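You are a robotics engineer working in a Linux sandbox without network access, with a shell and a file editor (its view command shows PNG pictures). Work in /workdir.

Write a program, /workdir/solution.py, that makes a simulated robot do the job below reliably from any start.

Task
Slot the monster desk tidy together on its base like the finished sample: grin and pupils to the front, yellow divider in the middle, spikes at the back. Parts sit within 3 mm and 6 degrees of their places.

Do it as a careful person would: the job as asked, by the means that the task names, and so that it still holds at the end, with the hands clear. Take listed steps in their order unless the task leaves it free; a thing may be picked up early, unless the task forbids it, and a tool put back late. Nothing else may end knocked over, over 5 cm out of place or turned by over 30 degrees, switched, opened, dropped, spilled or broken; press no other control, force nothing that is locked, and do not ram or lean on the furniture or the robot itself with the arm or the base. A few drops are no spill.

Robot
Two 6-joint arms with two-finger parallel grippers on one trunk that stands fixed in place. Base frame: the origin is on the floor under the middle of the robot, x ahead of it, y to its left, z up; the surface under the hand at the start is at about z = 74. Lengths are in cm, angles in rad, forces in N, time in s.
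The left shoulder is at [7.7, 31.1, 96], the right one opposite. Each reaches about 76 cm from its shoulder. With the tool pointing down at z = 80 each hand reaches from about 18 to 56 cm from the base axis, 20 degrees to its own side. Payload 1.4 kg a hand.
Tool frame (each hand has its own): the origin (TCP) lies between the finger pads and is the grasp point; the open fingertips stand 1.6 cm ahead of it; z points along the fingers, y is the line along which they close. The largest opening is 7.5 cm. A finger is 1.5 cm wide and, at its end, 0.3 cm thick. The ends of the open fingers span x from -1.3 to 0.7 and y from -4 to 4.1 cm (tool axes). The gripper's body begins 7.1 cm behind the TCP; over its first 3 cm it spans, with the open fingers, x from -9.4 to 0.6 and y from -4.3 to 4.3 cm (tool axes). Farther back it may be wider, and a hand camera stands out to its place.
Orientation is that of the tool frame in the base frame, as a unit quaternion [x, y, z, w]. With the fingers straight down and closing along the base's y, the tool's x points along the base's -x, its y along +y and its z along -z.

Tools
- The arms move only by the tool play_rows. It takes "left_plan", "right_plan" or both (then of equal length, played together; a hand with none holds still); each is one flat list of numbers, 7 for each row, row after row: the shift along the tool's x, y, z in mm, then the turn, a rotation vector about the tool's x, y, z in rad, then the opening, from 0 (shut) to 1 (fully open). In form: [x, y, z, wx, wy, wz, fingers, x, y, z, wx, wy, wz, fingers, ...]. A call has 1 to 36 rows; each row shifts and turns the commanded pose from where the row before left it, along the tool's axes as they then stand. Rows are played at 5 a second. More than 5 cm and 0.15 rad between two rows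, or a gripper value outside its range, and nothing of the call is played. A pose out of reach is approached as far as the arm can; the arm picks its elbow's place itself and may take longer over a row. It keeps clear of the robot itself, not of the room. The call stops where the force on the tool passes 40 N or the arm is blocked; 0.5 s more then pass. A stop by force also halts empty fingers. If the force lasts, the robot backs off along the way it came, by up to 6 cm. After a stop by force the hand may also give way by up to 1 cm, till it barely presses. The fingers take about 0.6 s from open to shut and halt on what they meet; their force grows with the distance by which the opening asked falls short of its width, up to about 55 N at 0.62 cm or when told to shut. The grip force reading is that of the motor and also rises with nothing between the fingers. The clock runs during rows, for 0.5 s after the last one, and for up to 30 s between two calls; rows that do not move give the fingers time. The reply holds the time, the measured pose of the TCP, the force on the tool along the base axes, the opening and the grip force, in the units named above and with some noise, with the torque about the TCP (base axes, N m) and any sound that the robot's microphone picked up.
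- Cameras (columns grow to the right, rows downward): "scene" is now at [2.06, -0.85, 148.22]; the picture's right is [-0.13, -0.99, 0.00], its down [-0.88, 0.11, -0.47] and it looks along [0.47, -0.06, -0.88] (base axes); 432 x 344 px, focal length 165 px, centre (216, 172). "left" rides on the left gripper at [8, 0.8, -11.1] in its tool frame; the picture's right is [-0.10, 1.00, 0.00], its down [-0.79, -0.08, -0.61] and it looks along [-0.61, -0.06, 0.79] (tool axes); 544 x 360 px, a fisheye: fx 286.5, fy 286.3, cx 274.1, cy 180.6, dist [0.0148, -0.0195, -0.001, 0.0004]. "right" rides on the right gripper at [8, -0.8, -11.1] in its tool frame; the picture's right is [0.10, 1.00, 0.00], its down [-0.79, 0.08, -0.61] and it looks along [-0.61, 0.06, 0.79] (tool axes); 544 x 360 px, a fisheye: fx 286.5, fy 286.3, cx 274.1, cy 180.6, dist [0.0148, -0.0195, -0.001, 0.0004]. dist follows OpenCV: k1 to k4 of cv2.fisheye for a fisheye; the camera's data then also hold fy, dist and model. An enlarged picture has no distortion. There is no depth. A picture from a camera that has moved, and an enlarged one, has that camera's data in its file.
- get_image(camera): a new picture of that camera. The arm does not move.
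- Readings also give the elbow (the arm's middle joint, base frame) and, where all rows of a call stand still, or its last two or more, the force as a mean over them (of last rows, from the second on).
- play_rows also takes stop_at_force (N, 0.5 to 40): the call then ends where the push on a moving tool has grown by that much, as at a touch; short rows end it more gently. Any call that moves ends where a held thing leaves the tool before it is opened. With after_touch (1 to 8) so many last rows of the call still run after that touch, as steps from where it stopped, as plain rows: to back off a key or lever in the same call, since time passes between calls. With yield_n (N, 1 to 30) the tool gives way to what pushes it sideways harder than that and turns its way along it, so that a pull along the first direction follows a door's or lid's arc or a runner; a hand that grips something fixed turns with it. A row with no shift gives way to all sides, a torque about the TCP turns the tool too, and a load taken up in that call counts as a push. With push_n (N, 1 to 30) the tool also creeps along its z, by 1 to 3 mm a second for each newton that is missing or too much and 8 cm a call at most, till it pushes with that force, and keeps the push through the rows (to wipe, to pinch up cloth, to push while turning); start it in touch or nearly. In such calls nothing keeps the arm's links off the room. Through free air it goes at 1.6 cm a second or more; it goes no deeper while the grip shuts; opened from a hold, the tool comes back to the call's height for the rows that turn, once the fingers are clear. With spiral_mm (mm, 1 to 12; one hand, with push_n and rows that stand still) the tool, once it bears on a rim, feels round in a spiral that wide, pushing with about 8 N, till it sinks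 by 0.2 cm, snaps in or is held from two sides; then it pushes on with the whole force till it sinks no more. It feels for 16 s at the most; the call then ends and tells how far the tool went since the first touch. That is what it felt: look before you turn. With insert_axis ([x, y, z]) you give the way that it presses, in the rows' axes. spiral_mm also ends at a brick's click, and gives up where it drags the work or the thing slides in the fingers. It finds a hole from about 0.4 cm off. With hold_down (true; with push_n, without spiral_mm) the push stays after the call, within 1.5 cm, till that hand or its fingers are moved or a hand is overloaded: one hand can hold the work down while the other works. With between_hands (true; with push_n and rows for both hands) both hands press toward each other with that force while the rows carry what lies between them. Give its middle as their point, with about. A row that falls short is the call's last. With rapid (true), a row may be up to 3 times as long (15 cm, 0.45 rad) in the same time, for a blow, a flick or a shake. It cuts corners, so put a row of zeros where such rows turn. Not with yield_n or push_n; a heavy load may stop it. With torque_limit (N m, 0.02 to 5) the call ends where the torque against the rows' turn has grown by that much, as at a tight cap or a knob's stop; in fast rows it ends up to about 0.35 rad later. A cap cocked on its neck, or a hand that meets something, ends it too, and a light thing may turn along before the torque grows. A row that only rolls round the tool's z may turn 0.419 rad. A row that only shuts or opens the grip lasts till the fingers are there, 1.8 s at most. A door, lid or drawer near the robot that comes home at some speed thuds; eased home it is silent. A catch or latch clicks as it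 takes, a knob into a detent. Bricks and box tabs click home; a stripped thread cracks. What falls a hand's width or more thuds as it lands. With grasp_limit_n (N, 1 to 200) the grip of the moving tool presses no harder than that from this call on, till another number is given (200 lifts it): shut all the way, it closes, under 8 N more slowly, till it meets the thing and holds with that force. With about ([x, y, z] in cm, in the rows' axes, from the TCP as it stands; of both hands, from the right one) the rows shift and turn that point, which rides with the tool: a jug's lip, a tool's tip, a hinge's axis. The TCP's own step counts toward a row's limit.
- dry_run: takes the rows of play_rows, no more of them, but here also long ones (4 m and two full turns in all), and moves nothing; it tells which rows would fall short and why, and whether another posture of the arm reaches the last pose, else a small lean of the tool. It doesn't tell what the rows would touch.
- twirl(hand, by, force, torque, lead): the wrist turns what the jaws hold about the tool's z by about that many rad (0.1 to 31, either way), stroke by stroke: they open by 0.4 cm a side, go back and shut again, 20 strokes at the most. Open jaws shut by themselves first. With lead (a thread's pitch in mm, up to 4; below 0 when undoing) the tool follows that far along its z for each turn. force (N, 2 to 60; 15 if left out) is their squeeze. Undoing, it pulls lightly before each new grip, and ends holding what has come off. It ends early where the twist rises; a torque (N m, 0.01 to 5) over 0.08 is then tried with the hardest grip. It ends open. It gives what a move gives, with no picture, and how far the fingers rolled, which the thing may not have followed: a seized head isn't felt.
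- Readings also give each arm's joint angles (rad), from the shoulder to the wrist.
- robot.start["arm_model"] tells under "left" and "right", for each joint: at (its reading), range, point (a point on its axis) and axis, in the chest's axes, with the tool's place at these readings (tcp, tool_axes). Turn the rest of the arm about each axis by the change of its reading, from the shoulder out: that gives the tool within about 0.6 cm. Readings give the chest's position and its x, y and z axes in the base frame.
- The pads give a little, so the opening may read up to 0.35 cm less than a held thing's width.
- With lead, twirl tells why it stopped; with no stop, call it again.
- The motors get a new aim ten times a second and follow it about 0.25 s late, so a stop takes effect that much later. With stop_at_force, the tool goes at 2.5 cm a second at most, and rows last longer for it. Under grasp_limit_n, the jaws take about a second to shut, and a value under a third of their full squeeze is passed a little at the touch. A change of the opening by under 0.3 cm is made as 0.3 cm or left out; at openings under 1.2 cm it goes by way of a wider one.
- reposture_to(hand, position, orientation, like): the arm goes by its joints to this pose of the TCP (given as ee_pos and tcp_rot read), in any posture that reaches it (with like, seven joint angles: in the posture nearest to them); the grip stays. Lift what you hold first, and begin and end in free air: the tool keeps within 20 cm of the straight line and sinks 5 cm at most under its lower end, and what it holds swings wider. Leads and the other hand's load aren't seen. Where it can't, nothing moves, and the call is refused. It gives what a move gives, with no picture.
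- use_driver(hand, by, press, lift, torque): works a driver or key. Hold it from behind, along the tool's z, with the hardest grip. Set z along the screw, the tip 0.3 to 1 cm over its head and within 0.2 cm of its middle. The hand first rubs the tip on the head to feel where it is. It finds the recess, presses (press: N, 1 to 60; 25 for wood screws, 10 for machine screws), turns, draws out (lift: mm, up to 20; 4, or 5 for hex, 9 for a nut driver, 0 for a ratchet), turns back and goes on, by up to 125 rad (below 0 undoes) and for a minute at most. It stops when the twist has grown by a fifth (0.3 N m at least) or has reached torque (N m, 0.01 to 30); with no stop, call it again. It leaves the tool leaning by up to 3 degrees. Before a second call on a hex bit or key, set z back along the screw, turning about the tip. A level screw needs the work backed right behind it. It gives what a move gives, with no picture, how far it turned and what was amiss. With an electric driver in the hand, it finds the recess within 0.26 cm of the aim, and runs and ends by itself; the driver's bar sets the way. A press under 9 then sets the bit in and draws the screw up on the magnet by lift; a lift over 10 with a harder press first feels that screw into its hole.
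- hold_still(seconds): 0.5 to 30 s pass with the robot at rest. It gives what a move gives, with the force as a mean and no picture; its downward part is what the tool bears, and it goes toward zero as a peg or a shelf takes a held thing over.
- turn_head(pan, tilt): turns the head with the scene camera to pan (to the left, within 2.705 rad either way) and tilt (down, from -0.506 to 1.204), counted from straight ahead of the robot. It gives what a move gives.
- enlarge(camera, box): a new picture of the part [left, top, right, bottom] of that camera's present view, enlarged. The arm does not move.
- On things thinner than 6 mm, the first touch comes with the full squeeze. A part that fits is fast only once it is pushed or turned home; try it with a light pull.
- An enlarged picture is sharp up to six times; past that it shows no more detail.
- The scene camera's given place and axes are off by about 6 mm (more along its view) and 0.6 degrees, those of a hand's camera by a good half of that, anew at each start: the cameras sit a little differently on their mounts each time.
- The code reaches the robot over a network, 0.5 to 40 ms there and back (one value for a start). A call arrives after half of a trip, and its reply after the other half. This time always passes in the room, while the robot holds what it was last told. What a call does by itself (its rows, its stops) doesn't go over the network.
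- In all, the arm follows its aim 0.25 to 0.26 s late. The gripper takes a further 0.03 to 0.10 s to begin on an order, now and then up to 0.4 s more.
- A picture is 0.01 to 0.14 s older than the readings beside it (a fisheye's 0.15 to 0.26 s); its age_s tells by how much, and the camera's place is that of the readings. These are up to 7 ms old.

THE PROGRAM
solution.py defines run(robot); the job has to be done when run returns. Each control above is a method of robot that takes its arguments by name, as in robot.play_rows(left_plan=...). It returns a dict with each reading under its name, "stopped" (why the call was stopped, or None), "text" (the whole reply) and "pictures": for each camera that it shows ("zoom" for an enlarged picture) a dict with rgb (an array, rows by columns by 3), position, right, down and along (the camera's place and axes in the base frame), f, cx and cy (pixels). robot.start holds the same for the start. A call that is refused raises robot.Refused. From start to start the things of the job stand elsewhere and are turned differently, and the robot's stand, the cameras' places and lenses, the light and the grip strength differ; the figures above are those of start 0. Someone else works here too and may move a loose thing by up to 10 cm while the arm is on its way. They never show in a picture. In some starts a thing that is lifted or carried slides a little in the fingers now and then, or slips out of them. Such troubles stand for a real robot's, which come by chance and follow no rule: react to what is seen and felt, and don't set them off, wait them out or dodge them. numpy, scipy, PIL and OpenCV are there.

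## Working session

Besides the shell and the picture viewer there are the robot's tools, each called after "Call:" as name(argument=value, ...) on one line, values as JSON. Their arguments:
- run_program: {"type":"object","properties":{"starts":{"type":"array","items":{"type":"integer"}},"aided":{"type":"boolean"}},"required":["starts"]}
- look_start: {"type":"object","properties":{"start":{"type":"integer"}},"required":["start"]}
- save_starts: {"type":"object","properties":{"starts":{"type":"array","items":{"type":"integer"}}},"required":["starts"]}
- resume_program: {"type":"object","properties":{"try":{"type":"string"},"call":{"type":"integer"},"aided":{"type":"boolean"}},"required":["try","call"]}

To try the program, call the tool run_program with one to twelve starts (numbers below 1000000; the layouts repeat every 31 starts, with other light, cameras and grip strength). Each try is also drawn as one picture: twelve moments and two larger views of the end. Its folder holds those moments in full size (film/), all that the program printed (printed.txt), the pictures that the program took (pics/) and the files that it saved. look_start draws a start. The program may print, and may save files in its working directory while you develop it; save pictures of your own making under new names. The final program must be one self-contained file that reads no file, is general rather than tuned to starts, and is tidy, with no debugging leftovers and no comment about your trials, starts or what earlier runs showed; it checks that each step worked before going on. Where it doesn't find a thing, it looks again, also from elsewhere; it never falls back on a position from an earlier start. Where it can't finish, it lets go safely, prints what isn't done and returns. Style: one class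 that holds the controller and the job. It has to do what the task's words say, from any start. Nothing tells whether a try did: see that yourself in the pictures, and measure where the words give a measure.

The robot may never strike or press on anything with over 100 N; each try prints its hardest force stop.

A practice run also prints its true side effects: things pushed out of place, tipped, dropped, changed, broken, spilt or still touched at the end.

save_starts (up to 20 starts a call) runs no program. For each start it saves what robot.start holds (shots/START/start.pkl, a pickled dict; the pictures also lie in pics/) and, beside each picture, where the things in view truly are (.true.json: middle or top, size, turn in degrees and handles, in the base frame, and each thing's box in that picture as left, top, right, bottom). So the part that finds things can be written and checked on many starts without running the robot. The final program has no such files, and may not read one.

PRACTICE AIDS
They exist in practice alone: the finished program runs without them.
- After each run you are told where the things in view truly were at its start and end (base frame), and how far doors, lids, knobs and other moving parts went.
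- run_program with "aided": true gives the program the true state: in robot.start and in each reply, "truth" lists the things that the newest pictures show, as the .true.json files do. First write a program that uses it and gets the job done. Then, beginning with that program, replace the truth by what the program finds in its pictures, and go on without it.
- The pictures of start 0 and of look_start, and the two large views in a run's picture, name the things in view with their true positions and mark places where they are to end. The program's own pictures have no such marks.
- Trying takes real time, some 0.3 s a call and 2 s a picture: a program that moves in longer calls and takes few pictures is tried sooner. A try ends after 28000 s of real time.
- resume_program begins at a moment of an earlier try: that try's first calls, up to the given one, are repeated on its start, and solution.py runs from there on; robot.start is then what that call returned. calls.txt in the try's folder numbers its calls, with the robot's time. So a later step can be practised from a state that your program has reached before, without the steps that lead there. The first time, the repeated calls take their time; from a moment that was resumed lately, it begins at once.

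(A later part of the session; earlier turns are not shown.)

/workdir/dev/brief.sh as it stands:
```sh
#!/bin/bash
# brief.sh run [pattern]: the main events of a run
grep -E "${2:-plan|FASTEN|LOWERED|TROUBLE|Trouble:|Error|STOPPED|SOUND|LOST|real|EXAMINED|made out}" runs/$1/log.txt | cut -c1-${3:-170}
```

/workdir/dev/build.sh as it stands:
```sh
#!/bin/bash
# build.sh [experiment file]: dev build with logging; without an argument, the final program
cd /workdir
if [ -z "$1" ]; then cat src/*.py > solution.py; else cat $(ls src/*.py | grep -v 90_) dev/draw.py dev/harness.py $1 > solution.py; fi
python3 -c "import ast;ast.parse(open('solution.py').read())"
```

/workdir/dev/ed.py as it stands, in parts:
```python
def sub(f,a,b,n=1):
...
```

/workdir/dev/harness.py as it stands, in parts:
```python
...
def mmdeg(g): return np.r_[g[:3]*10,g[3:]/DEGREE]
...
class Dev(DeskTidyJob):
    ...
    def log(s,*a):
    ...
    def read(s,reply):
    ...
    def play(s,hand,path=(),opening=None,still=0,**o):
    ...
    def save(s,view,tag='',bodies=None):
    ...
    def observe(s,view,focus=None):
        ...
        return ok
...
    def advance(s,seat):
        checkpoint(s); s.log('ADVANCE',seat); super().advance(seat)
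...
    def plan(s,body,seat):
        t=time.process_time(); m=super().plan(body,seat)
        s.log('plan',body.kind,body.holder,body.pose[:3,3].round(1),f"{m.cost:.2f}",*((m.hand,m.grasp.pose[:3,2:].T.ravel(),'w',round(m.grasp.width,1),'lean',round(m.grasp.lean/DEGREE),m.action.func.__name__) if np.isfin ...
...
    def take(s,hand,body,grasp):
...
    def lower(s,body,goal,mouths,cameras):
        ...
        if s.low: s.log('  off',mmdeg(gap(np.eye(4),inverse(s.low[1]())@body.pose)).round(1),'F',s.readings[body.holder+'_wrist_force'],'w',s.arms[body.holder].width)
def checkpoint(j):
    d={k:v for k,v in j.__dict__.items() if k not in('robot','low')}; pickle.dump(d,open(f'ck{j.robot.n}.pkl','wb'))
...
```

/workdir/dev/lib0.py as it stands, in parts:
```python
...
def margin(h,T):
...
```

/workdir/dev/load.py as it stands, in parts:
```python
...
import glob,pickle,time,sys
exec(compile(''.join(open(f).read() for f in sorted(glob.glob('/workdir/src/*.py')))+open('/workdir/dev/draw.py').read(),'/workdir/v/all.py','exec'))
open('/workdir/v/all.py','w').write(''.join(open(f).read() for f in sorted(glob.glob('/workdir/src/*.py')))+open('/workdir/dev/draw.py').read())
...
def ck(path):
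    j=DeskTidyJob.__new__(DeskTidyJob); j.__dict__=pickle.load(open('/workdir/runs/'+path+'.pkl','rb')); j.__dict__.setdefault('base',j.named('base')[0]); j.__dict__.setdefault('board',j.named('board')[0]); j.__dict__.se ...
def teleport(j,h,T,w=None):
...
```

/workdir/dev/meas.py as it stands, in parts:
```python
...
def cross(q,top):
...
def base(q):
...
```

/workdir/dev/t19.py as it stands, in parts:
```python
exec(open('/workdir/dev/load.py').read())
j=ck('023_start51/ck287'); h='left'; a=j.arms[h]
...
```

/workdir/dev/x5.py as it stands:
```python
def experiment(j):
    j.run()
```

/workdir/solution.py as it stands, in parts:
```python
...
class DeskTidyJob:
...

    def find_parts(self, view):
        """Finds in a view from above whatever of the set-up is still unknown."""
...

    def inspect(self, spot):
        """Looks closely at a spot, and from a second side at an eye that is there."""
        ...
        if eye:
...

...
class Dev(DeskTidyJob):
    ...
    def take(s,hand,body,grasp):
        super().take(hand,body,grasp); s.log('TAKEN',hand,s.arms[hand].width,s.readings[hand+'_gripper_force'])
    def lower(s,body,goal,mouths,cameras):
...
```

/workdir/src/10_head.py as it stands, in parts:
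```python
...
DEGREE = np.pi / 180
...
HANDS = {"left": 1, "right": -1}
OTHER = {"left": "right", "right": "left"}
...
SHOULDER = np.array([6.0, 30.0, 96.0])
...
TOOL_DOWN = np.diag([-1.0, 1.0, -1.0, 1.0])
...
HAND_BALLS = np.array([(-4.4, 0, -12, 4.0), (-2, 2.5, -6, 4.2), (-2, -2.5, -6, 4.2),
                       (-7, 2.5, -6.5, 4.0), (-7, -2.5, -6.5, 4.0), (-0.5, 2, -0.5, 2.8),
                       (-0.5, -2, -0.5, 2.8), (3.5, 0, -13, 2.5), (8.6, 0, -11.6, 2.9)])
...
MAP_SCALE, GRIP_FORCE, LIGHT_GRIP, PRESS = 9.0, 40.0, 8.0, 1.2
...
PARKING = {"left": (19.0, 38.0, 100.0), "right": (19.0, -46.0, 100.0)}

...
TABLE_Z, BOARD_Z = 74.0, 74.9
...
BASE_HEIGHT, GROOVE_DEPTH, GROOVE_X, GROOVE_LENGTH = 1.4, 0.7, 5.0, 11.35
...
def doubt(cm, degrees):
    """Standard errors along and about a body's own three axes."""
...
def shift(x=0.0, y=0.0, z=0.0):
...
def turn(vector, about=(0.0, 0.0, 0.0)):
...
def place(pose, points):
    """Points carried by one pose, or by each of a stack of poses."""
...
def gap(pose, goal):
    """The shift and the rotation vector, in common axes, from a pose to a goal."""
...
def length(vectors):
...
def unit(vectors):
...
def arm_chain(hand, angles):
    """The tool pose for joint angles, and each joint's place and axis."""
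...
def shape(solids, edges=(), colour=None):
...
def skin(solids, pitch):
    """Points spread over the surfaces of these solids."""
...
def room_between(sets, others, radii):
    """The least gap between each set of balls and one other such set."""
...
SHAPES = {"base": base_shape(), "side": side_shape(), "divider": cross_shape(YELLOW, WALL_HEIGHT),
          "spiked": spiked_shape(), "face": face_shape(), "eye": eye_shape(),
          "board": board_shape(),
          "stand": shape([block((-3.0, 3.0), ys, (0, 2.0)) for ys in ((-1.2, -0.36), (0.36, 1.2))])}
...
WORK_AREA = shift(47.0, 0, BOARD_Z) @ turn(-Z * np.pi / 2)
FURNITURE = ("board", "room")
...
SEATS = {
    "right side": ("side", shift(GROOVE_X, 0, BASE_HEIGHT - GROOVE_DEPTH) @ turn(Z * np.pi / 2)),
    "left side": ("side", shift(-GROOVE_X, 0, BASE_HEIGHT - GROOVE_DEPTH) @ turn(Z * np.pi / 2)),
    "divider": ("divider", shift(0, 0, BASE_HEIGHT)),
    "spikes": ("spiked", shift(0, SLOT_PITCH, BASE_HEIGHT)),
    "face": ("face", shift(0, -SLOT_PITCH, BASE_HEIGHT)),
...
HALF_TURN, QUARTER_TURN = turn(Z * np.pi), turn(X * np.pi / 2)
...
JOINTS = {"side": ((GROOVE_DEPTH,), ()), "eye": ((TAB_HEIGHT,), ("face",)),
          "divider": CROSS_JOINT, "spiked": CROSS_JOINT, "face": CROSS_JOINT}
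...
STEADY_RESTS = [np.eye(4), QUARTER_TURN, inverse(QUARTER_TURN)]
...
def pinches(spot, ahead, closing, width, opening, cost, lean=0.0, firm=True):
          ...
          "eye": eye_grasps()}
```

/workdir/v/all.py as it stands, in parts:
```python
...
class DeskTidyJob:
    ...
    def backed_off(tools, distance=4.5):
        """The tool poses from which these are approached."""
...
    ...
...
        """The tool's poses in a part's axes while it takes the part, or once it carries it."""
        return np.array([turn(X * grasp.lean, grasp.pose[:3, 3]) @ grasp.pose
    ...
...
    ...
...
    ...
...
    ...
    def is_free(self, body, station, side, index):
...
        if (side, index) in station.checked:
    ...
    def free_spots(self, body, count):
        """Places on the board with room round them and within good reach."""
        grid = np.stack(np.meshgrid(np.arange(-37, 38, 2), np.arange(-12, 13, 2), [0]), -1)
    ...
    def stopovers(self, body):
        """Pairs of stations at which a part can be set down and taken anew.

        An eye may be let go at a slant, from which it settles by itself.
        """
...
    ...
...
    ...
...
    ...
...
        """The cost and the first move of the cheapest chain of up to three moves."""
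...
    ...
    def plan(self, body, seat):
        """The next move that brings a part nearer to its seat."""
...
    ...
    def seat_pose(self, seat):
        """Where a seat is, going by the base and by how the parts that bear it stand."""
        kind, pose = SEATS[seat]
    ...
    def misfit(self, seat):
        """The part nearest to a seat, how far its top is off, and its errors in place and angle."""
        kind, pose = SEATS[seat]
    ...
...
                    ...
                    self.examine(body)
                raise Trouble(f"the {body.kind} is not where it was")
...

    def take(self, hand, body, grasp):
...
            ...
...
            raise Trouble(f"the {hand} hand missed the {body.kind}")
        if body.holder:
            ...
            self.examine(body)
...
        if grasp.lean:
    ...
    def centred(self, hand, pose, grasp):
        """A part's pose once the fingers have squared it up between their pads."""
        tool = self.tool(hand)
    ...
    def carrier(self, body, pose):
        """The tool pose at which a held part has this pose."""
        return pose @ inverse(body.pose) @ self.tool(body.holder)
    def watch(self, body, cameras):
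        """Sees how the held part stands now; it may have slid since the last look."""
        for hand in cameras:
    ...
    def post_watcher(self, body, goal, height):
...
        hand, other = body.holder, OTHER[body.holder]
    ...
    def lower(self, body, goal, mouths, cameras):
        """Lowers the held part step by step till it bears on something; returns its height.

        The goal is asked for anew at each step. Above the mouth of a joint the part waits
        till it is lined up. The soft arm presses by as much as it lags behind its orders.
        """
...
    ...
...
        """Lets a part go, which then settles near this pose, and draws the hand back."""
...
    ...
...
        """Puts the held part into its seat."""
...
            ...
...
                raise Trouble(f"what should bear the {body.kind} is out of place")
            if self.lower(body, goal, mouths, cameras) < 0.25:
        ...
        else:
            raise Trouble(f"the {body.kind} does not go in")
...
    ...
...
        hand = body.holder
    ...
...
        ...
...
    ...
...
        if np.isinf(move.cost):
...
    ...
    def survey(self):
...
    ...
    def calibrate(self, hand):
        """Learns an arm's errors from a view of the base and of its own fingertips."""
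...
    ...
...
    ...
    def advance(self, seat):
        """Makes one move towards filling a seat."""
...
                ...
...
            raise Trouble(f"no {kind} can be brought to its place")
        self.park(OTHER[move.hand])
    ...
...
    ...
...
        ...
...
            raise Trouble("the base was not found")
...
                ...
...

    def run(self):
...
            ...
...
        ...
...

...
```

```bash
cd /workdir && cat > src/60_plan.py <<'EOF'

    # ---------------------------------------------------------------- planning
    # A part goes from station to station. Each station has a cost for each hand and grasp.

    @staticmethod
    def backed_off(tools, distance=4.5):
        """The tool poses from which these are approached."""
        closing, tools = tools[..., :3, 1], tools.copy()
        upward = Z - closing[..., 2:] * closing
        tools[..., :3, 3] += distance * unit(0.7 * upward - tools[..., :3, 2])
        return tools

    @staticmethod
    def holds(grasps, taking=False):
        """The tool's poses in a part's axes while it takes the part, or once it carries it."""
        return np.array([turn(X * grasp.lean, grasp.pose[:3, 3]) @ grasp.pose
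                         if taking and grasp.lean else grasp.pose for grasp in grasps])

    def present_grasp(self, body):
        """The number of the grasp that is most like the way in which a part is held."""
        errors = self.holds(GRASPS[body.kind]) - inverse(body.pose) @ self.tool(body.holder)
        return ((errors * (5, 5, 5, 1)) ** 2).sum(axis=(1, 2)).argmin()

    def station(self, body, pose, rise, action=None):
        """A pose at which a part is left by this action or, without one, is taken."""
        tools, costs = pose @ self.holds(GRASPS[body.kind], taking=not action), []
        corners = np.array([(x, y, z) for x, z in ((-9.6, -5.2), (10.5, -9.7)) for y in (-4, 4)])
        headroom = place(tools, corners)[..., 2].min(axis=1) - TABLE_Z
        for hand in HANDS:
            slack = self.solve(hand, np.array([tools, shift(z=rise) @ tools, self.backed_off(tools)]))[1]
            slack = (slack + [[0], [0.02], [0.04]]).min(axis=0)
            cost = (6 * np.maximum(0.2 - slack, 0) + 50 * np.maximum(0.08 - slack, 0)
                    + 0.12 * np.maximum(6 - headroom, 0) + self.setbacks * self.random.random(len(tools)))
            costs.append(np.where((slack > 0.03) & (headroom > 0), cost, np.inf))
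        return Record(pose=pose, tools=tools, costs=np.array(costs), checked=set(), action=action,
                      taker=None)

    @staticmethod
    def in_hand(body, side, index):
        """The station of a part that one hand holds by this grasp."""
        costs = np.full((2, len(GRASPS[body.kind])), np.inf)
        costs[side, index] = 0
        return Record(costs=costs, checked={(side, index)})

    def origin(self, body):
        if body.holder:
            return self.in_hand(body, list(HANDS).index(body.holder), self.present_grasp(body))
        return self.station(body, body.pose, 3.0)

    def is_free(self, body, station, side, index):
        """Whether a grasp at a station was checked before; if not, it gets its full cost now."""
        if (side, index) in station.checked:
            return True
        station.checked.add((side, index))
        hand, grasp = list(HANDS)[side], GRASPS[body.kind][index]
        if station.taker:
            if self.meeting(body, hand, grasp.pose, station.taker) is None:
                station.costs[side, index] = np.inf
            return False
        tools = np.array([self.backed_off(station.tools[index], back) for back in (0, 1.5, 3, 4.5)])
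        least, own = (self.clearance(hand, self.solve(hand, tools)[0], grasp.opening, bodies, []).min()
                      for bodies in (self.besides(body), [Record(shape=body.shape, pose=station.pose)]))
        clear = min(least, own) > (0.1 if grasp.firm else -0.15)
        station.costs[side, index] += 1.5 * max(0.6 - least, 0) if clear else np.inf
        return False

    def free_spots(self, body, count):
        """Places on the board with room round them and within good reach."""
        grid = np.stack(np.meshgrid(np.arange(-37, 38, 2), np.arange(-12, 13, 2), [0]), -1)
        spots = place(self.board.pose, grid.reshape(-1, 3))
        others = [other for other in self.besides(body) if other.kind not in FURNITURE]
        room = self.distances(spots[:, None] + 1.5 * Z, np.zeros(1), others, 11.0)
        reach = np.min([np.abs(length(spots - SHOULDER * (1, side, 1)) - 40) for side in (1, -1)], axis=0)
        merit, chosen = room - 0.25 * reach, []
        for _ in range(count):
            chosen.append(spots[merit.argmax()])
            merit[length(spots - chosen[-1]) < 14] = -np.inf
        return chosen

    def stopovers(self, body):
        """Pairs of stations at which a part can be set down and taken anew.

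        An eye may be let go at a slant, from which it settles by itself.
        """
        pairs, slants = [], np.array([0, 9, -9, 18, -18] if body.kind == "eye" else [0]) * DEGREE
        for spot, way in itertools.product(self.free_spots(body, 3), STEADY_RESTS):
            for rest in self.headings(way, 30):
                rest = self.grounded(body, shift(*spot) @ rest, BOARD_Z)
                taken = self.station(body, rest, 3.0)
                for slant in slants:
                    pose = self.grounded(body, rest @ turn(X * slant), BOARD_Z)
                    left = self.station(body, pose, 3.0, functools.partial(self.set_down, pose, rest))
                    left.costs += 2.5 + 5 * abs(slant)
                    pairs.append((left, taken))
        return pairs

    def relays(self, body):
        """Pairs of stations at which one hand passes a panel to the other."""
        grasps, pairs = GRASPS[body.kind], []
        balls = place(self.holds(grasps), HAND_BALLS[:, :3])
        for index, grasp in enumerate(grasps):
            if grasp.firm and not grasp.lean:
                room = room_between(balls, balls[index], HAND_BALLS[:, 3])
                for side in (0, 1):
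                    costs = np.full((2, len(grasps)), np.inf)
                    costs[side, room > 1] = 2.5 + 0.5 * np.maximum(3 - room[room > 1], 0)
                    pairs.append((Record(costs=costs, checked=set(), taker=grasp,
                                         action=functools.partial(self.hand_over, grasp)),
                                  self.in_hand(body, 1 - side, index)))
        return pairs

    def meeting(self, body, giver, hold, grasp):
        """A pose in the air at which a held panel can be taken by the other hand, or None."""
        poses = np.tile(np.eye(4), (4000, 1, 1))
        poses[:, :3, :3] = Rotation.from_quat(self.random.normal(size=(len(poses), 4))).as_matrix()
        poses[:, :3, 3] = self.random.uniform((30, -10, 94), (48, 10, 106), (len(poses), 3))
        poses = poses @ shift(*-body.shape.middle)
        angles, slack, merit = {}, 0.35, 0
        for hand, tools in ((giver, poses @ hold), (OTHER[giver], poses @ grasp.pose)):
            angles[hand], margin = self.solve(hand, np.array([tools, self.backed_off(tools)]))
            slack, merit = np.minimum(slack, margin.min(axis=0)), merit - 0.1 * tools[:, 2, 2]
        for i in [i for i in np.argsort(-slack - merit) if slack[i] > 0.12][:20]:
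            if all(self.clearance(hand, angles[hand][:, i], grasp.opening, self.besides(body),
                                  angles[OTHER[hand]][:1, i]).min() > 0.8 for hand in HANDS):
                return poses[i]
        return None

    def cheapest(self, body, start, ends, stops=()):
        """The cost and the first move of the cheapest chain of up to three moves."""
        effort = np.array([[np.inf if self.load(hand) and body.holder != hand else 0] for hand in HANDS])
        effort = effort + [grasp.cost for grasp in GRASPS[body.kind]]

        def best(taken, onward):
            costs = taken.costs + onward.costs
            side, index = divmod(costs.argmin(), costs.shape[1])
            end, later = onward.choices[onward.which[side, index]]
            return costs[side, index], [(taken, end, side, index), *later]

        for _ in range(1500):
            choices, costs = [(end, []) for end in ends], [end.costs for end in ends]
            for level in range(3 if stops else 1):
                onward = Record(choices=choices[:], costs=np.min(costs, 0) + effort,
                                which=np.argmin(costs, 0))
                del choices[len(ends):], costs[len(ends):]
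                for left, taken in stops if level < 2 else ():
                    cost, chain = best(taken, onward)
                    if np.isfinite(cost):
                        choices.append((left, chain))
                        costs.append(left.costs + cost)
            cost, chain = best(start, onward)
            if np.isinf(cost):
                break
            if all([self.is_free(body, station, side, index)
                    for *stations, side, index in chain for station in stations]):
                _, end, side, index = chain[0]
                return Record(cost=cost, body=body, hand=list(HANDS)[side], action=end.action,
                              grasp=GRASPS[body.kind][index])
        return Record(cost=np.inf)

    def plan(self, body, seat):
        """The next move that brings a part nearer to its seat."""
        start = self.origin(body)
        ends = [self.station(body, self.seat_pose(seat) @ way, JOINTS[body.kind][0][0] + 2.5,
                             functools.partial(self.insert, seat, way)) for way in self.ways_round(body)]
        for end in ends:
            end.costs[:, [not grasp.firm for grasp in GRASPS[body.kind]]] = np.inf
        move = self.cheapest(body, start, ends)
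        if move.cost > 4:
            stops = self.stopovers(body) if body.kind == "eye" else self.relays(body)
            move = self.cheapest(body, start, ends, stops)
        return move

    @staticmethod
    def ways_round(body):
        return [np.eye(4)] if body.kind in ("face", "eye") else [np.eye(4), HALF_TURN]

    def seat_pose(self, seat):
        """Where a seat is, going by the base and by how the parts that bear it stand."""
        kind, pose = SEATS[seat]
        bearers = [self.misfit(name).sway for name in JOINTS[kind][1]]
        drift = np.mean(bearers, axis=0) if bearers else np.zeros(3)
        return shift(*np.clip(drift[:2], -0.5, 0.5)) @ self.base.pose @ pose

    def misfit(self, seat):
        """The part nearest to a seat, how far its top is off, and its errors in place and angle."""
        kind, pose = SEATS[seat]
        pose, results = self.base.pose @ pose, [Record(body=None, sway=np.zeros(3), distance=np.inf)]
        for body in self.named(kind):
            results.append(Record(
                body=body, sway=place(body.pose - pose, Z * body.shape.high[2]),
                distance=length(place(body.pose - pose, body.shape.middle)),
                angle=min(length(gap(pose @ way, body.pose)[3:]) for way in self.ways_round(body))))
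        return min(results, key=lambda result: result.distance)

    def occupant(self, seat):
        fit = self.misfit(seat)
        return fit.body if fit.distance < 0.25 and fit.angle < 4 * DEGREE and not fit.body.holder else None

    def loose(self, kind):
        seated = [self.occupant(seat) for seat in SEATS]
        return [body for body in self.named(kind) if not any(body is other for other in seated)]
EOF
cat > src/70_job.py <<'EOF'

    # ---------------------------------------------------------------- handling

    def approach(self, hand, body, grasp):
        """Brings the open fingers round a part, looking again on the way."""
        hold = self.holds([grasp], taking=True)[0]
        self.play(hand, opening=grasp.opening, still=1)
        self.travel(hand, self.backed_off(body.pose @ hold))
        for back in (4.5, 2.9) if grasp.firm else (4.5, 2.0, 0.9):
            self.steer(hand, self.backed_off(body.pose @ hold, back), min(0.2, back / 14), 2)
            if not self.look(hand, body):
                if not body.holder:
                    self.examine(body)
                raise Trouble(f"the {body.kind} is not where it was")
        if self.steer(hand, body.pose @ hold, 0.12, 3) > 0.7:
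            raise Trouble(f"the {hand} hand cannot get at the {body.kind}")

    def take(self, hand, body, grasp):
        """Picks a part up, or takes it from the other hand."""
        self.approach(hand, body, grasp)
        self.play(hand, opening=0, still=6, grasp_limit_n=LIGHT_GRIP if grasp.lean else GRIP_FORCE)
        arm, pose = self.arms[hand], body.pose
        if abs(arm.width - grasp.width + 0.1) > 0.35 + 2 * abs(grasp.lean):
            self.play(hand, opening=grasp.opening, still=3)
            self.unsettle(body, 0.3, 3.0)
            raise Trouble(f"the {hand} hand missed the {body.kind}")
        if body.holder:
            self.release(body, self.centred(hand, pose, grasp), doubt(0.1, 1.5), hand)
            return
        self.assume(body, self.centred(hand, pose, grasp), doubt(0.04, 1.0), hand)
        self.unsettle(body, 0.15, 1.0)
        level = arm.reading[2, 3]
        self.move(hand, self.line(hand, shift(z=3.2) @ self.tool(hand), 0.4))
        if arm.reading[2, 3] - level < 1.9:
            self.release(body, pose, doubt(0.3, 4.0))
            self.examine(body)
            raise Trouble(f"the {body.kind} sticks")
        if grasp.lean:
            self.play(hand, still=5, grasp_limit_n=GRIP_FORCE)

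    def centred(self, hand, pose, grasp):
        """A part's pose once the fingers have squared it up between their pads."""
        tool = self.tool(hand)
        closing = (pose @ grasp.pose)[:3, 1]
        pose = turn(np.cross(closing, tool[:3, 1]), tool[:3, 3]) @ pose
        return shift(*tool[:3, 1] * ((tool - pose @ grasp.pose)[:3, 3] @ tool[:3, 1])) @ pose

    def carrier(self, body, pose):
        """The tool pose at which a held part has this pose."""
        return pose @ inverse(body.pose) @ self.tool(body.holder)

    def watch(self, body, cameras):
        """Sees how the held part stands now; it may have slid since the last look."""
        for hand in cameras:
            if hand != body.holder:
                self.unsettle(body, 0.1, 0.7)
            self.look(hand, body, *[self.base][:hand == body.holder])

    def post_watcher(self, body, goal, height):
        """Brings the other hand's camera to face the held part; returns the cameras to go by."""
        hand, other = body.holder, OTHER[body.holder]
        tools = [self.carrier(body, shift(z=z) @ goal) for z in (0, height / 2, height)]
        angles = self.solve(hand, np.array(tools + [self.backed_off(tools[0])]))[0]
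        points = place(shift(z=height / 2) @ goal, skin([body.shape.box], 2.5))
        across = unit(self.carrier(body, goal)[:3, 1] * (1, 1, 0))
        path = self.way_to_view(other, points, [0.6 * Z + across, 0.6 * Z - across], others=angles)
        if path is None:
            return [hand]
        self.move(other, path)
        return [other, hand]

    def lower(self, body, goal, mouths, cameras):
        """Lowers the held part step by step till it bears on something; returns its height.

        The goal is asked for anew at each step. Above the mouth of a joint the part waits
        till it is lined up. The soft arm presses by as much as it lags behind its orders.
        """
        arm, hand, lag, waits = self.arms[body.holder], body.holder, 0.0, 0
        feet = body.shape.box.corners * (1, 0, 0)
        for _ in range(50):
            height = body.pose[2, 3] - goal()[2, 3]
            if lag > PRESS * (1 if np.abs(height - np.r_[mouths, 0]).min() < 0.45 else 2):
                break
            error = length(place(shift(z=height) @ goal() - body.pose, feet) * (1, 1, 0.3)).max()
            ahead = [height - mouth for mouth in mouths if mouth < height + 0.2]
            step = np.clip(0.45 * ahead[0], 0.35, 2.0) if ahead else np.clip(height, 0.6, 2.0)
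            if ahead and 0.15 < ahead[0] < 0.7 and error > 0.13 and waits < 4 and cameras:
                step, waits = 0.05, waits + 1
            elif step > 0.5:
                waits = 0
            level = arm.reading[2, 3]
            path = self.line(hand, self.carrier(body, shift(z=height - step) @ goal()))
            self.move(hand, path)
            ordered, sunk = level - arm_chain(hand, path[-1])[0][2, 3], level - arm.reading[2, 3]
            if height - sunk < mouths[0] + 0.25:
                lag = max(ordered - sunk + (lag if sunk < 0.3 else min(lag, 0.2)), 0)
                self.jostle(0.02 + 0.1 * lag, 0.1 + 0.4 * lag)
            near = any(0 < height - sunk - mouth < 1.5 for mouth in mouths)
            self.watch(body, cameras if near else cameras[:1])
        return height

    def release(self, body, pose, doubts, taker=None):
        """Lets a part go, which then settles near this pose, and draws the hand back."""
        hand, grasp = body.holder, GRASPS[body.kind][self.present_grasp(body)]
        self.play(hand, opening=self.arms[hand].width + 0.45, still=3)
        if grasp.firm:
            self.play(hand, opening=grasp.opening + 1.5 * (body.kind == "side"), still=2)
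        self.assume(body, pose, doubts, taker)
        self.move(hand, self.line(hand, self.backed_off(self.tool(hand))))

    def insert(self, seat, way, body):
        """Puts the held part into its seat."""
        hand, (mouths, bearers) = body.holder, JOINTS[body.kind]

        def goal():
            return self.seat_pose(seat) @ way

        hover = mouths[0] + 3.0
        if length(gap(body.pose, goal())[:2]) > 2:
            self.look(hand, body)
            self.travel(hand, self.carrier(body, shift(z=hover) @ goal()))
        cameras = self.post_watcher(body, goal(), hover)
        self.unsettle(body, 0.3, 2.0)
        self.watch(body, cameras)
        for _ in range(5):
            if self.base.support < 0.3 and len(self.base.spots) > 60 or not all(map(self.occupant, bearers)):
                raise Trouble(f"what should bear the {body.kind} is out of place")
            if self.lower(body, goal, mouths, cameras) < 0.25:
                break
            self.move(hand, self.line(hand, shift(z=PRESS + 2.5) @ self.tool(hand)))
            self.jostle(0.15, 1.0)
            for bearer in bearers:
                self.look(hand, self.misfit(bearer).body)
            self.watch(body, cameras[::-1])
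        else:
            raise Trouble(f"the {body.kind} does not go in")
        self.release(body, body.pose, doubt(0.12, (4.0 if body.kind == "side" else 1.5, 1.5, 1.5)))
        seen = [self.look(camera, body) and body.support > 0.55 for camera in cameras]
        if not all(seen) or not self.occupant(seat):
            self.examine(body)
        if self.occupant(seat):
            self.fasten(body, self.base.pose @ SEATS[seat][1] @ way, doubt(0.04, (1.0, 0.3, 0.4)))

    def set_down(self, pose, rest, body):
        """Leaves the held part on the board at a pose, from which it settles into its rest."""
        hand = body.holder
        self.look(hand, body)
        self.travel(hand, self.carrier(body, shift(z=3.0) @ pose))
        self.lower(body, lambda: pose, (0.3,), [])
        self.release(body, rest, self.resting(0.4, 5, 0.05, 1.5)(rest))
        if not self.look(hand, body):
            self.examine(body)

    def hand_over(self, grasp, body):
        """Passes the held panel to the other hand, which takes it by this grasp."""
        giver = body.holder
        self.look(giver, body)
        pose = self.meeting(body, giver, inverse(body.pose) @ self.tool(giver), grasp)
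        if pose is None:
            raise Trouble("the hands cannot meet")
        self.travel(giver, self.carrier(body, pose))
        self.unsettle(body, 0.2, 2.0)
        self.look(giver, body)
        self.take(OTHER[giver], body, grasp)

    def put_away(self, body):
        """Leaves a held part on a free spot of the board."""
        move = self.cheapest(body, self.origin(body), [left for left, _ in self.stopovers(body)])
        if np.isinf(move.cost):
            raise Trouble(f"the {body.kind} cannot be set down")
        move.action(body)

    # ---------------------------------------------------------------- the job

    def survey(self):
        """Looks the table over with the head and checks what is known; returns that view."""
        for hand in sorted(HANDS, key=lambda hand: bool(self.load(hand))):
            self.park(hand)
        self.read(self.robot.turn_head(pan=0.0, tilt=1.05))
        view = self.head_view(WORK_AREA[:3, 3], (64, 124))
        if self.base:
            self.follow_base(view)
            self.review(view)
        else:
            self.find_set_up(view)
        return view

    def calibrate(self, hand):
        """Learns an arm's errors from a view of the base and of its own fingertips."""
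        points = place(self.base.pose, 1.2 * self.base.shape.box.corners + Z)
        path = self.way_to_view(hand, points, [(-1, HANDS[hand], 1.6)], margin=3.9)
        if path is not None:
            self.move(hand, path)
        view = self.hand_view(hand, points, 360)
        self.observe(view)
        self.fit(view, [self.arms[hand].gripper])
        self.park(hand)

    def seek(self, kind):
        """Looks for missing parts where the head sees a hint of them, then all over."""
        sweep = [(x, y, 1) for x in (0, 18, -18, 36, -36) for y in (11, -9)]
        self.look_for(kind, [*self.hints(self.survey(), kind)[:4], *place(self.board.pose, sweep)])

    def advance(self, seat):
        """Makes one move towards filling a seat."""
        kind, fit = SEATS[seat][0], self.misfit(seat)
        if fit.distance < 1.5 and not fit.body.holder:
            self.examine(fit.body)
            if self.occupant(seat):
                return
        if self.missing(kind):
            self.seek(kind)
        fit = self.misfit(seat)
        moves = [self.plan(body, seat) for body in ([fit.body] if fit.distance < 3 else self.loose(kind))]
        move = min(moves, key=lambda move: move.cost, default=Record(cost=np.inf))
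        if np.isinf(move.cost):
            for body in filter(None, map(self.load, HANDS)):
                self.put_away(body)
            raise Trouble(f"no {kind} can be brought to its place")
        self.park(OTHER[move.hand])
        if not move.body.holder:
            self.take(move.hand, move.body, move.grasp)
        move.action(move.body)

    def confirm(self):
        """Checks the finished tidy from the front, once from each side."""
        points = place(self.base.pose, SHAPES["sample"].box.corners)
        for side in (1, -1):
            view = self.view_of(points, [self.base.pose[:3, :3] @ (0.5 * side, -1, 1)], 300)
            self.jostle(0.05, 0.3)
            self.review(view)

    def open_seats(self):
        return [seat for seat in SEATS if not self.base or not self.occupant(seat)]

    def work(self):
        """Takes stock, fills the open seats in turn and checks the result."""
        view = self.survey()
        if not self.base:
            self.find_set_up(self.view_of(place(WORK_AREA, SHAPES["board"].box.corners), [Z], 360))
        if not self.base:
            raise Trouble("the base was not found")
        if not self.calibrated:
            spots = self.hints(view, "eye")[:3]
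            for hand in HANDS:
                self.calibrate(hand)
            self.calibrated = True
            self.look_for("eye", spots)
        for _ in range(MAX_MOVES):
            if not self.open_seats():
                self.confirm()
            if not self.open_seats():
                return
            seat = self.open_seats()[0]
            self.advance(seat)
            if self.occupant(seat):
                self.setbacks = 0
        raise Trouble("the parts do not stay in their places")

    def run(self):
        """Does the job, starting afresh after each setback, and leaves the hands empty and clear."""
        troubles = (Trouble, self.robot.Refused, np.linalg.LinAlgError)
        for _ in range(MAX_ATTEMPTS):
            try:
                self.work()
                break
            except troubles as trouble:
                print(f"Setback: {trouble}.")
                self.setbacks += 1
        for hand in HANDS:
            with contextlib.suppress(*troubles):
                if self.load(hand):
                    self.put_away(self.load(hand))
            with contextlib.suppress(*troubles):
                self.park(hand)
        left = self.open_seats()
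        print(f"Not done: {', '.join(left)}." if left else "The desk tidy is complete.")
EOF
cat > src/90_tail.py <<'EOF'


def run(robot):
    DeskTidyJob(robot).run()
EOF
python3 - <<'EOF'
import sys; sys.path.insert(0,'/workdir/dev')
from ed import *
sub('10','PARKING = {','MAX_MOVES, MAX_ATTEMPTS = 25, 12\nPARKING = {')
s=open('/workdir/dev/harness.py').read()
a=s.index('    def find_parts'); b=s.index('    def take(')
s=s[:a]+'''    def find_set_up(s,view):
        super().find_set_up(view); s.save(view); s.log('parts',[b.kind for b in s.bodies])
    def work(s):
        try: super().work()
        except Trouble as e: s.log('TROUBLE',e); checkpoint(s); raise
    def advance(s,seat):
        checkpoint(s); s.log('ADVANCE',seat); super().advance(seat)
        s.log('SEATS',' '.join(f"{k}:{m.distance*10:.1f}mm/{m.angle/DEGREE:.1f}d" for k in SEATS for m in [s.misfit(k)] if m.distance<3))
    def fasten(s,body,pose,doubts):
        s.log('FASTEN',body.kind,mmdeg(gap(np.eye(4),inverse(pose)@body.pose)).round(1)); super().fasten(body,pose,doubts)
    def plan(s,body,seat):
        t=time.process_time(); m=super().plan(body,seat)
        s.log('plan',body.kind,body.holder,body.pose[:3,3].round(1),f"{m.cost:.2f}",*((m.hand,m.grasp.pose[:3,2:].T.ravel(),'w',round(m.grasp.width,1),'lean',round(m.grasp.lean/DEGREE),m.action.func.__name__) if np.isfinite(m.cost) else ()),f"cpu {time.process_time()-t:.1f}"); return m
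    def examine(s,body):
        super().examine(body); s.log('EXAMINED',body.kind,place(body.pose,body.shape.middle).round(1),'z',body.pose[:3,2],'y',body.pose[:3,1],'' if any(b is body for b in s.bodies) else 'FORGOTTEN')
    def make_out(s,view,kind):
        t=time.process_time(); pickle.dump(({k:v for k,v in s.__dict__.items() if k not in('robot','low')},view),open(f'mo{s.robot.n}.pkl','wb')) if kind!='eye' else 0
        b=super().make_out(view,kind); s.save(view); s.log('made out',kind,s.n,b and (b.pose[:3,3].round(1),round(b.support,2)),f"cpu {time.process_time()-t:.1f}"); return b
    def steer(s,hand,goal,tolerance=0.1,tries=3):
        r=super().steer(hand,goal,tolerance,tries); s.log('    steer',hand,f"{r:.2f}/{tolerance:.2f}"); return r
'''+s[b:]
a=s.index('    def inspect'); b=s.index('def checkpoint')
s=s[:a]+s[b:]
s=s.replace("        super().take(hand,body,grasp); s.log('TAKEN',hand,s.arms[hand].width,s.readings[hand+'_gripper_force'])","        super().take(hand,body,grasp); s.log('TAKEN',hand,s.arms[hand].width,s.readings[hand+'_gripper_force'],f'rise {s.arms[hand].reading[2,3]-s.lv:.2f}')\n    def approach(s,hand,body,grasp):\n        super().approach(hand,body,grasp); s.lv=s.arms[hand].reading[2,3]")
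open('/workdir/dev/harness.py','w').write(s)
open('/workdir/dev/x5.py','w').write('def experiment(j):\n    j.run()\n')
s=open('/workdir/dev/load.py').read()
s=s.replace("'rb')); return j","'rb')); j.__dict__.setdefault('base',j.named('base')[0]); j.__dict__.setdefault('board',j.named('board')[0]); j.__dict__.setdefault('setbacks',0); return j")
open('/workdir/dev/load.py','w').write(s)
s=open('/workdir/dev/brief.sh').read().replace('|inspect','|EXAMINED|made out').replace('SEATS|','FASTEN|')
open('/workdir/dev/brief.sh','w').write(s)
EOF
cat > dev/t30.py <<'EOF'
exec(open('/workdir/dev/load.py').read())
import cProfile
def show(j,b,seat):
    t=time.process_time(); m=j.plan(b,seat)
    print(seat,b.pose[:3,3],f"{m.cost:.2f}",*((m.hand,m.grasp.pose[:3,2:].T.ravel(),'lean',round(m.grasp.lean/DEGREE),m.action.func.__name__,m.action.args[0].pose[:3,2:].T.ravel() if m.action.func.__name__=='hand_over' else '') if np.isfinite(m.cost) else ()),f"cpu {time.process_time()-t:.1f}")
for p in ('018_start15/ck192','023_start47/ck177'):
    j=ck(p)
    for seat in ('divider','spikes','face'):
        for b in j.loose(SEATS[seat][0]): show(j,b,seat)
j=ck('023_start51/ck287')
for h in HANDS:
    t=time.process_time(); p=j.route(h,j.solve(h,shift(*PARKING[h])@TOOL_DOWN)[0]); print(h,None if p is None else len(p),time.process_time()-t)
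EOF
python3 dev/t30.py
```

```text
divider [65.86  9.04 74.78] inf cpu 5.5
spikes [62.48 24.73 74.95] inf cpu 1.5
face [ 51.29 -25.94  74.93] 0.24 right [-0.64  0.   -0.77  0.13  0.    6.85] lean 0 insert  cpu 0.1
spikes [57.51 23.56 74.95] 6.35 left [-0.34  0.   -0.94  4.07  0.    9.28] lean -9 hand_over [ 0.94  0.   -0.34 -2.19  0.    8.77] cpu 3.7
face [ 45.8  -26.87  74.87] 0.06 right [-0.34  0.   -0.94  0.07  0.    6.89] lean 0 insert  cpu 0.1
left 39 0.12320785000000001
right 24 0.05590060000000108
```

```bash
cd /workdir && cat > dev/t31.py <<'EOF'
exec(open('/workdir/dev/load.py').read())
j=ck('018_start15/ck192')
import collections
for seat in ('divider','spikes'):
    b=j.loose(SEATS[seat][0])[0]; G=GRASPS[b.kind]
    st=j.origin(b); ends=[j.station(b,j.seat_pose(seat)@w,10.5,1) for w in j.ways_round(b)]
    for name,s in (('start',st),('end',ends[0])):
        for side in (0,1):
            idx=np.flatnonzero(np.isfinite(s.costs[side])); n0=len(idx)
            for i in idx: j.is_free(b,s,side,i)
            idx=np.flatnonzero(np.isfinite(s.costs[side]))
            print(seat,name,side,n0,len(idx))
            for i in sorted(idx,key=lambda i:s.costs[side,i]+G[i].cost)[:6]: print('    ',G[i].pose[:3,2:].T.ravel(),round(G[i].lean/DEGREE),round(s.costs[side,i],2))
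EOF
python3 dev/t31.py
```

```text
divider start 0 47 5
     [-0.34  0.   -0.94 -1.93  0.    7.94] -24 1.15
     [-0.5   0.   -0.87 -3.9   0.    7.92] -24 0.89
     [-0.34  0.   -0.94  2.07  0.    7.94] -24 2.16
     [-0.34  0.   -0.94 -3.93  0.    7.94] -24 2.12
     [-0.17  0.   -0.98 -1.97  0.    7.94] -24 2.83
divider start 1 0 0
divider end 0 56 16
     [ 0.94  0.   -0.34 -0.19  0.    6.94] 4 0.84
     [ 0.94  0.   -0.34 -0.19  0.    6.94] -4 0.84
     [ 0.94  0.   -0.34  1.81  0.    6.94] 4 1.0
     [ 0.94  0.   -0.34  1.81  0.    6.94] -4 1.0
     [ 0.94  0.   -0.34 -0.19  0.    7.16] 9 0.84
     [ 0.94  0.   -0.34 -0.19  0.    7.16] -9 0.84
divider end 1 271 38
     [-0.87  0.   -0.5   0.17  0.    6.8 ] 0 0.54
     [-0.87  0.   -0.5  -1.83  0.    6.8 ] 0 0.4
     [-0.87  0.   -0.5   0.17  0.    6.97] 4 0.55
     [-0.87  0.   -0.5   0.17  0.    6.97] -4 0.55
     [-0.87  0.   -0.5  -1.83  0.    6.97] 4 0.42
     [-0.87  0.   -0.5  -1.83  0.    6.97] -4 0.42
spikes start 0 154 140
     [ 0.   0.  -1.   0.   0.   9.6] 16 0.09
     [ 0.34  0.   -0.94 -0.07  0.    9.59] 16 0.05
     [ 0.17  0.   -0.98 -0.03  0.    9.6 ] 16 0.16
     [ 0.5   0.   -0.87 -0.1   0.    9.57] 16 0.07
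     [-0.17  0.   -0.98  0.03  0.    9.6 ] 16 0.21
     [ 0.17  0.   -0.98 -0.03  0.    9.6 ] 16 0.23
spikes start 1 0 0
spikes end 0 2 0
spikes end 1 18 0
```

```bash
cd /workdir && cat > dev/t32.py <<'EOF'
exec(open('/workdir/dev/load.py').read())
j=ck('018_start15/ck192')
print([(b.kind,b.pose[:3,3].round(1).tolist()) for b in j.bodies])
b=j.loose('spiked')[0]; G=GRASPS['spiked']
P=j.seat_pose('spikes'); print(P)
for hand in HANDS:
  rows=[]
  for i,g in enumerate(G):
    if g.lean or not g.firm: continue
    T=P@g.pose
    ang,sl=j.solve(hand,np.array([T,shift(z=10.5)@T,j.backed_off(T)]))
    if sl[0]>-0.1:
        cl={o.kind:round(j.clearance(hand,ang[:1],2.2,[o],[])[0],1) for o in j.besides(b)}
        rows.append((sl.min(),g.pose[:3,2:].T.ravel(),g.pose[1,1],sl,ang[0],{k:v for k,v in cl.items() if v<1.5}))
  for r in sorted(rows,key=lambda r:-r[0])[:14]: print(hand,*r[1:])
EOF
python3 dev/t32.py
```

```text
[('sample', [63.6, -41.0, 74.9]), ('side', [56.3, -13.5, 75.6]), ('stand', [49.9, 8.9, 74.9]), ('side', [56.4, -3.6, 75.5]), ('stand', [50.3, 23.5, 74.9]), ('spiked', [62.5, 24.7, 74.9]), ('stand', [62.6, 24.6, 74.9]), ('divider', [65.9, 9.0, 74.8]), ('stand', [65.6, 8.9, 74.9]), ('face', [51.3, -25.9, 74.9]), ('stand', [51.4, -26.1, 74.9]), ('base', [56.3, -8.6, 74.9]), ('board', [54.9, -8.3, 74.9]), ('room', [55.0, -8.5, 74.9]), ('eye', [52.3, -42.9, 74.9]), ('eye', [52.8, -51.1, 74.0])]
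[[-0.01  1.   -0.   60.36]
 [-1.   -0.01  0.   -8.53]
 [ 0.    0.    1.   76.29]
 [ 0.    0.    0.    1.  ]]
left [ 0.98  0.   -0.17 -5.8   0.    8.03] 1.0 [0.25 0.19 0.2 ] [ 0.28  1.23  0.97 -0.11  0.28 -0.53] {'side': np.float64(-0.2), 'board': np.float64(0.2), 'room': np.float64(1.1)}
left [ 1.   0.   0.  -5.8  0.   8. ] 1.0 [0.19 0.19 0.12] [ 0.27  1.34  1.03 -0.84  0.22 -0.  ] {'side': np.float64(-0.2), 'divider': np.float64(0.7), 'board': np.float64(-1.9), 'room': np.float64(-1.0)}
left [ 0.98  0.    0.17 -5.8   0.    7.97] 1.0 [ 0.07  0.23 -0.  ] [ 0.26  1.64  0.69 -1.37  0.27  0.55] {'side': np.float64(-0.3), 'divider': np.float64(0.3), 'board': np.float64(-2.4), 'room': np.float64(-2.9)}
left [ 0.87  0.   -0.5  -5.77  0.    8.1 ] -1.0 [-0.04 -0.09  0.01] [0.27 1.44 0.53 0.72 0.53 2.07] {'side': np.float64(-0.3), 'divider': np.float64(0.5)}
left [ 0.94  0.   -0.34 -5.79  0.    8.07] 1.0 [ 0.08 -0.1   0.08] [ 0.31  1.27  0.7   0.44  0.41 -0.82] {'side': np.float64(-0.3)}
left [ 0.87  0.   -0.5  -4.17  0.    8.8 ] -1.0 [-0.08 -0.13 -0.01] [0.29 1.46 0.46 0.72 0.54 2.11] {'side': np.float64(-0.2), 'divider': np.float64(0.5)}
left [ 0.94  0.   -0.34 -4.19  0.    8.77] 1.0 [ 0.04 -0.14  0.05] [ 0.34  1.29  0.64  0.44  0.42 -0.77] {'side': np.float64(0.3)}
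left [ 0.94  0.   -0.34 -2.19  0.    8.77] 1.0 [-0.   -0.18  0.02] [ 0.37  1.34  0.54  0.44  0.45 -0.72] {'side': np.float64(0.8)}
left [ 0.94  0.   -0.34 -0.19  0.    8.77] 1.0 [-0.06 -0.23 -0.01] [ 0.4   1.46  0.31  0.52  0.47 -0.68] {'side': np.float64(1.4)}
right [-0.94  0.   -0.34 -3.81  0.    8.77] 1.0 [0.03 0.03 0.07] [0.16 1.38 0.76 0.59 0.37 1.99] {'side': np.float64(-0.2)}
right [-0.94  0.   -0.34 -1.81  0.    8.77] 1.0 [0.08 0.03 0.02] [0.12 1.39 0.71 0.71 0.36 1.9 ] {'side': np.float64(1.2)}
right [-0.94  0.   -0.34  0.19  0.    8.77] 1.0 [ 0.04 -0.02 -0.04] [0.09 1.42 0.64 0.84 0.35 1.8 ] {}
right [-0.87  0.   -0.5  -3.83  0.    8.8 ] 1.0 [ 0.02 -0.1  -0.01] [0.17 1.39 0.59 0.88 0.54 1.88] {'side': np.float64(-0.2)}
right [-0.94  0.   -0.34 -3.81  0.    8.77] -1.0 [ 0.11 -0.1   0.04] [ 0.21  1.22  0.75  0.64  0.4  -1.03] {'side': np.float64(-0.2)}
right [-0.94  0.   -0.34  2.19  0.    8.77] 1.0 [-0.01 -0.07 -0.11] [0.05 1.48 0.52 1.   0.34 1.7 ] {}
right [-0.87  0.   -0.5  -1.83  0.    8.8 ] 1.0 [ 0.01 -0.11 -0.04] [0.13 1.4  0.57 0.95 0.53 1.81] {'side': np.float64(1.2)}
right [-0.94  0.   -0.34 -1.81  0.    8.77] -1.0 [ 0.1  -0.12  0.01] [ 0.18  1.22  0.74  0.73  0.38 -1.11] {'side': np.float64(1.2)}
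right [-0.87  0.   -0.5   0.17  0.    8.8 ] 1.0 [-0.01 -0.13 -0.06] [0.1  1.42 0.53 1.03 0.52 1.74] {}
right [-0.94  0.   -0.34  0.19  0.    8.77] -1.0 [ 0.07 -0.14 -0.04] [ 0.14  1.24  0.7   0.83  0.37 -1.19] {}
right [-0.87  0.   -0.5   2.17  0.    8.8 ] 1.0 [-0.04 -0.16 -0.1 ] [0.06 1.46 0.44 1.14 0.52 1.67] {}
right [-0.94  0.   -0.34  4.19  0.    8.77] 1.0 [-0.07 -0.14 -0.18] [0.01 1.62 0.22 1.26 0.34 1.59] {'sample': np.float64(-0.3)}
right [-0.94  0.   -0.34  2.19  0.    8.77] -1.0 [ 0.04 -0.18 -0.09] [ 0.11  1.27  0.63  0.96  0.36 -1.29] {}
right [-0.87  0.   -0.5   4.17  0.    8.8 ] 1.0 [-0.07 -0.2  -0.15] [0.02 1.56 0.22 1.31 0.51 1.59] {'sample': np.float64(0.9)}
```

```bash
cd /workdir && cat > dev/x8.py <<'EOF'
def experiment(j):
    view=j.survey()
    for h in HANDS: j.calibrate(h)
    base=j.base
    GRASPS['base']=[g for tilt in np.arange(-40,41,10)*DEGREE for yaw in np.arange(-60,61,30)*DEGREE for R in [turn(Z*yaw)[:3,:3]] for g in pinches(np.array([0,0,BASE_HEIGHT+.6]),R@(np.sin(tilt)*Y-np.cos(tilt)*Z),R@X,0,5,tilt**2+yaw**2)]
    goal=shift(-7,0,0)@base.pose
    m=j.cheapest(base,j.station(base,base.pose,3),[j.station(base,goal,3,1)])
    j.log('plan',m.cost,m.hand,m.grasp.pose)
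    h=m.hand; j.approach(h,base,m.grasp)
    j.log('at',j.arms[h].reading[:3,3],j.readings[h+'_wrist_force'])
    j.move(h,j.line(h,shift(z=-1.6)@j.tool(h)))
    j.log('pressed',j.arms[h].reading[:3,3],j.readings[h+'_wrist_force'])
    for k in range(4):
        j.move(h,j.line(h,shift(-1.75)@j.tool(h),.4))
        j.jostle(1,3); j.look(h,base)
        j.log('drag',j.arms[h].reading[:3,3],j.readings[h+'_wrist_force'],base.pose[:3,3],np.degrees(np.arctan2(base.pose[1,0],base.pose[0,0])))
    j.move(h,j.line(h,shift(z=5)@j.tool(h)))
    j.jostle(.3,1); j.look(h,base); j.log('end',base.pose[:3,3])
    j.park(h)
EOF
dev/build.sh dev/x8.py
```

```text
(no output)
```

Call:
run_program(starts=[15], aided=true)

```text
start 15: the program ran to its end; ended at 75 s after 40 calls; force stops 0; side effects: none; picture: runs/026_start15/film.png
truly, at the start (base frame, cm): side panel middle [49.5, 9.5, 79.2], turned -90.0 degrees; side panel middle [49.5, 24.0, 79.2], turned -90.0 degrees; spiked panel middle [62.0, 25.0, 80.9], turned -90.0 degrees; divider panel middle [65.5, 9.5, 78.9], turned -90.0 degrees; face panel middle [51.0, -25.5, 79.5], turned -90.0 degrees; wooden eye middle [52.5, -50.7, 75.5], turned -4.0 degrees; wooden eye middle [52.0, -42.5, 76.4], turned 149.0 degrees; finished desk tidy middle [63.3, -40.5, 81.6], turned -90.0 degrees
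truly, at the end (base frame, cm): side panel middle [49.5, 9.5, 79.2], turned -90.0 degrees; side panel middle [49.5, 24.0, 79.2], turned -90.0 degrees; spiked panel middle [62.0, 25.0, 80.9], turned -90.0 degrees; divider panel middle [65.5, 9.5, 78.9], turned -90.0 degrees; face panel middle [51.0, -25.5, 79.5], turned -90.0 degrees; wooden eye middle [52.5, -50.7, 75.5], turned -4.0 degrees; wooden eye middle [52.0, -42.5, 76.4], turned 149.0 degrees
```

```bash
cd /workdir && tail -22 runs/026_start15/log.txt | cut -c1-200
```

```text
  36.5 #16 plan 0.19482211390885762 right [[ 0.   -1.   -0.    0.  ]
 [-0.94  0.    0.34 -0.55]
 [-0.34  0.   -0.94  3.5 ]
 [ 0.    0.    0.    1.  ]]
  46.8 #20     steer right 0.37/0.20
  46.8 #21     look 4 right cam 0.8mm 0.30d div:74/0.84 bas*:505/0.93 d[ 0.1  0.  -0.  -0.  -0.   0. ] 
  49.3 #23     steer right 0.47/0.20
  49.3 #24     look 5 right cam 0.8mm 0.23d div:56/0.84 bas*:477/0.94 d[ 0.   0.1 -0.  -0.  -0.   0. ] 
  52.8 #27     steer right 0.21/0.12
  52.8 #27 at [55.21 -7.87 78.1 ] [1.5, 0.9, 1.7]
  54.2 #28 pressed [55.18 -7.86 77.94] [1.1, 0.1, 9.0]
  55.9 #30     look 6 right cam 0.9mm 0.09d div:51/0.98 bas*:433/0.96 d[ 0.  -0.7 -0.  -0.  -0.   0.2] 
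  55.9 #30 drag [54.95 -7.68 77.99] [2.4, -0.3, 3.4] [55.73 -8.28 74.89] -90.11407959320195
  58.0 #32     look 7 right cam 0.3mm 0.08d div:55/0.98 bas*:401/0.98 d[ 0.3 -1.7 -0.  -0.  -0.  -0.3] 
  58.0 #32 drag [53.52 -7.8  77.99] [2.1, 0.0, 2.8] [55.56 -8.3  74.89] -90.43734289144832
  60.1 #34     look 8 right cam 0.4mm 0.07d div:56/1.00 fac:14/1.00 bas*:354/0.98 d[-0.1 -2.1 -0.  -0.  -0.  -0.3] 
  60.1 #34 drag [51.82 -7.86 77.97] [2.1, 0.1, 2.7] [55.35 -8.29 74.89] -90.74467350075751
  62.2 #36     look 9 right cam 0.1mm 0.09d div:29/1.00 fac:13/1.00 bas*:313/0.98 d[-0.  -2.8 -0.  -0.  -0.   0.1] 
  62.2 #36 drag [50.09 -8.01 77.97] [1.3, 0.2, 2.1] [55.07 -8.29 74.89] -90.6743709494558
  64.9 #38     look 10 right cam 0.4mm 0.04d bas*:347/0.97 d[ 0.8 -0.4 -0.  -0.  -0.   0.1] 
  64.9 #38 end [55.03 -8.36 74.89]
  75.0 #40 real 36 cpu 11
```

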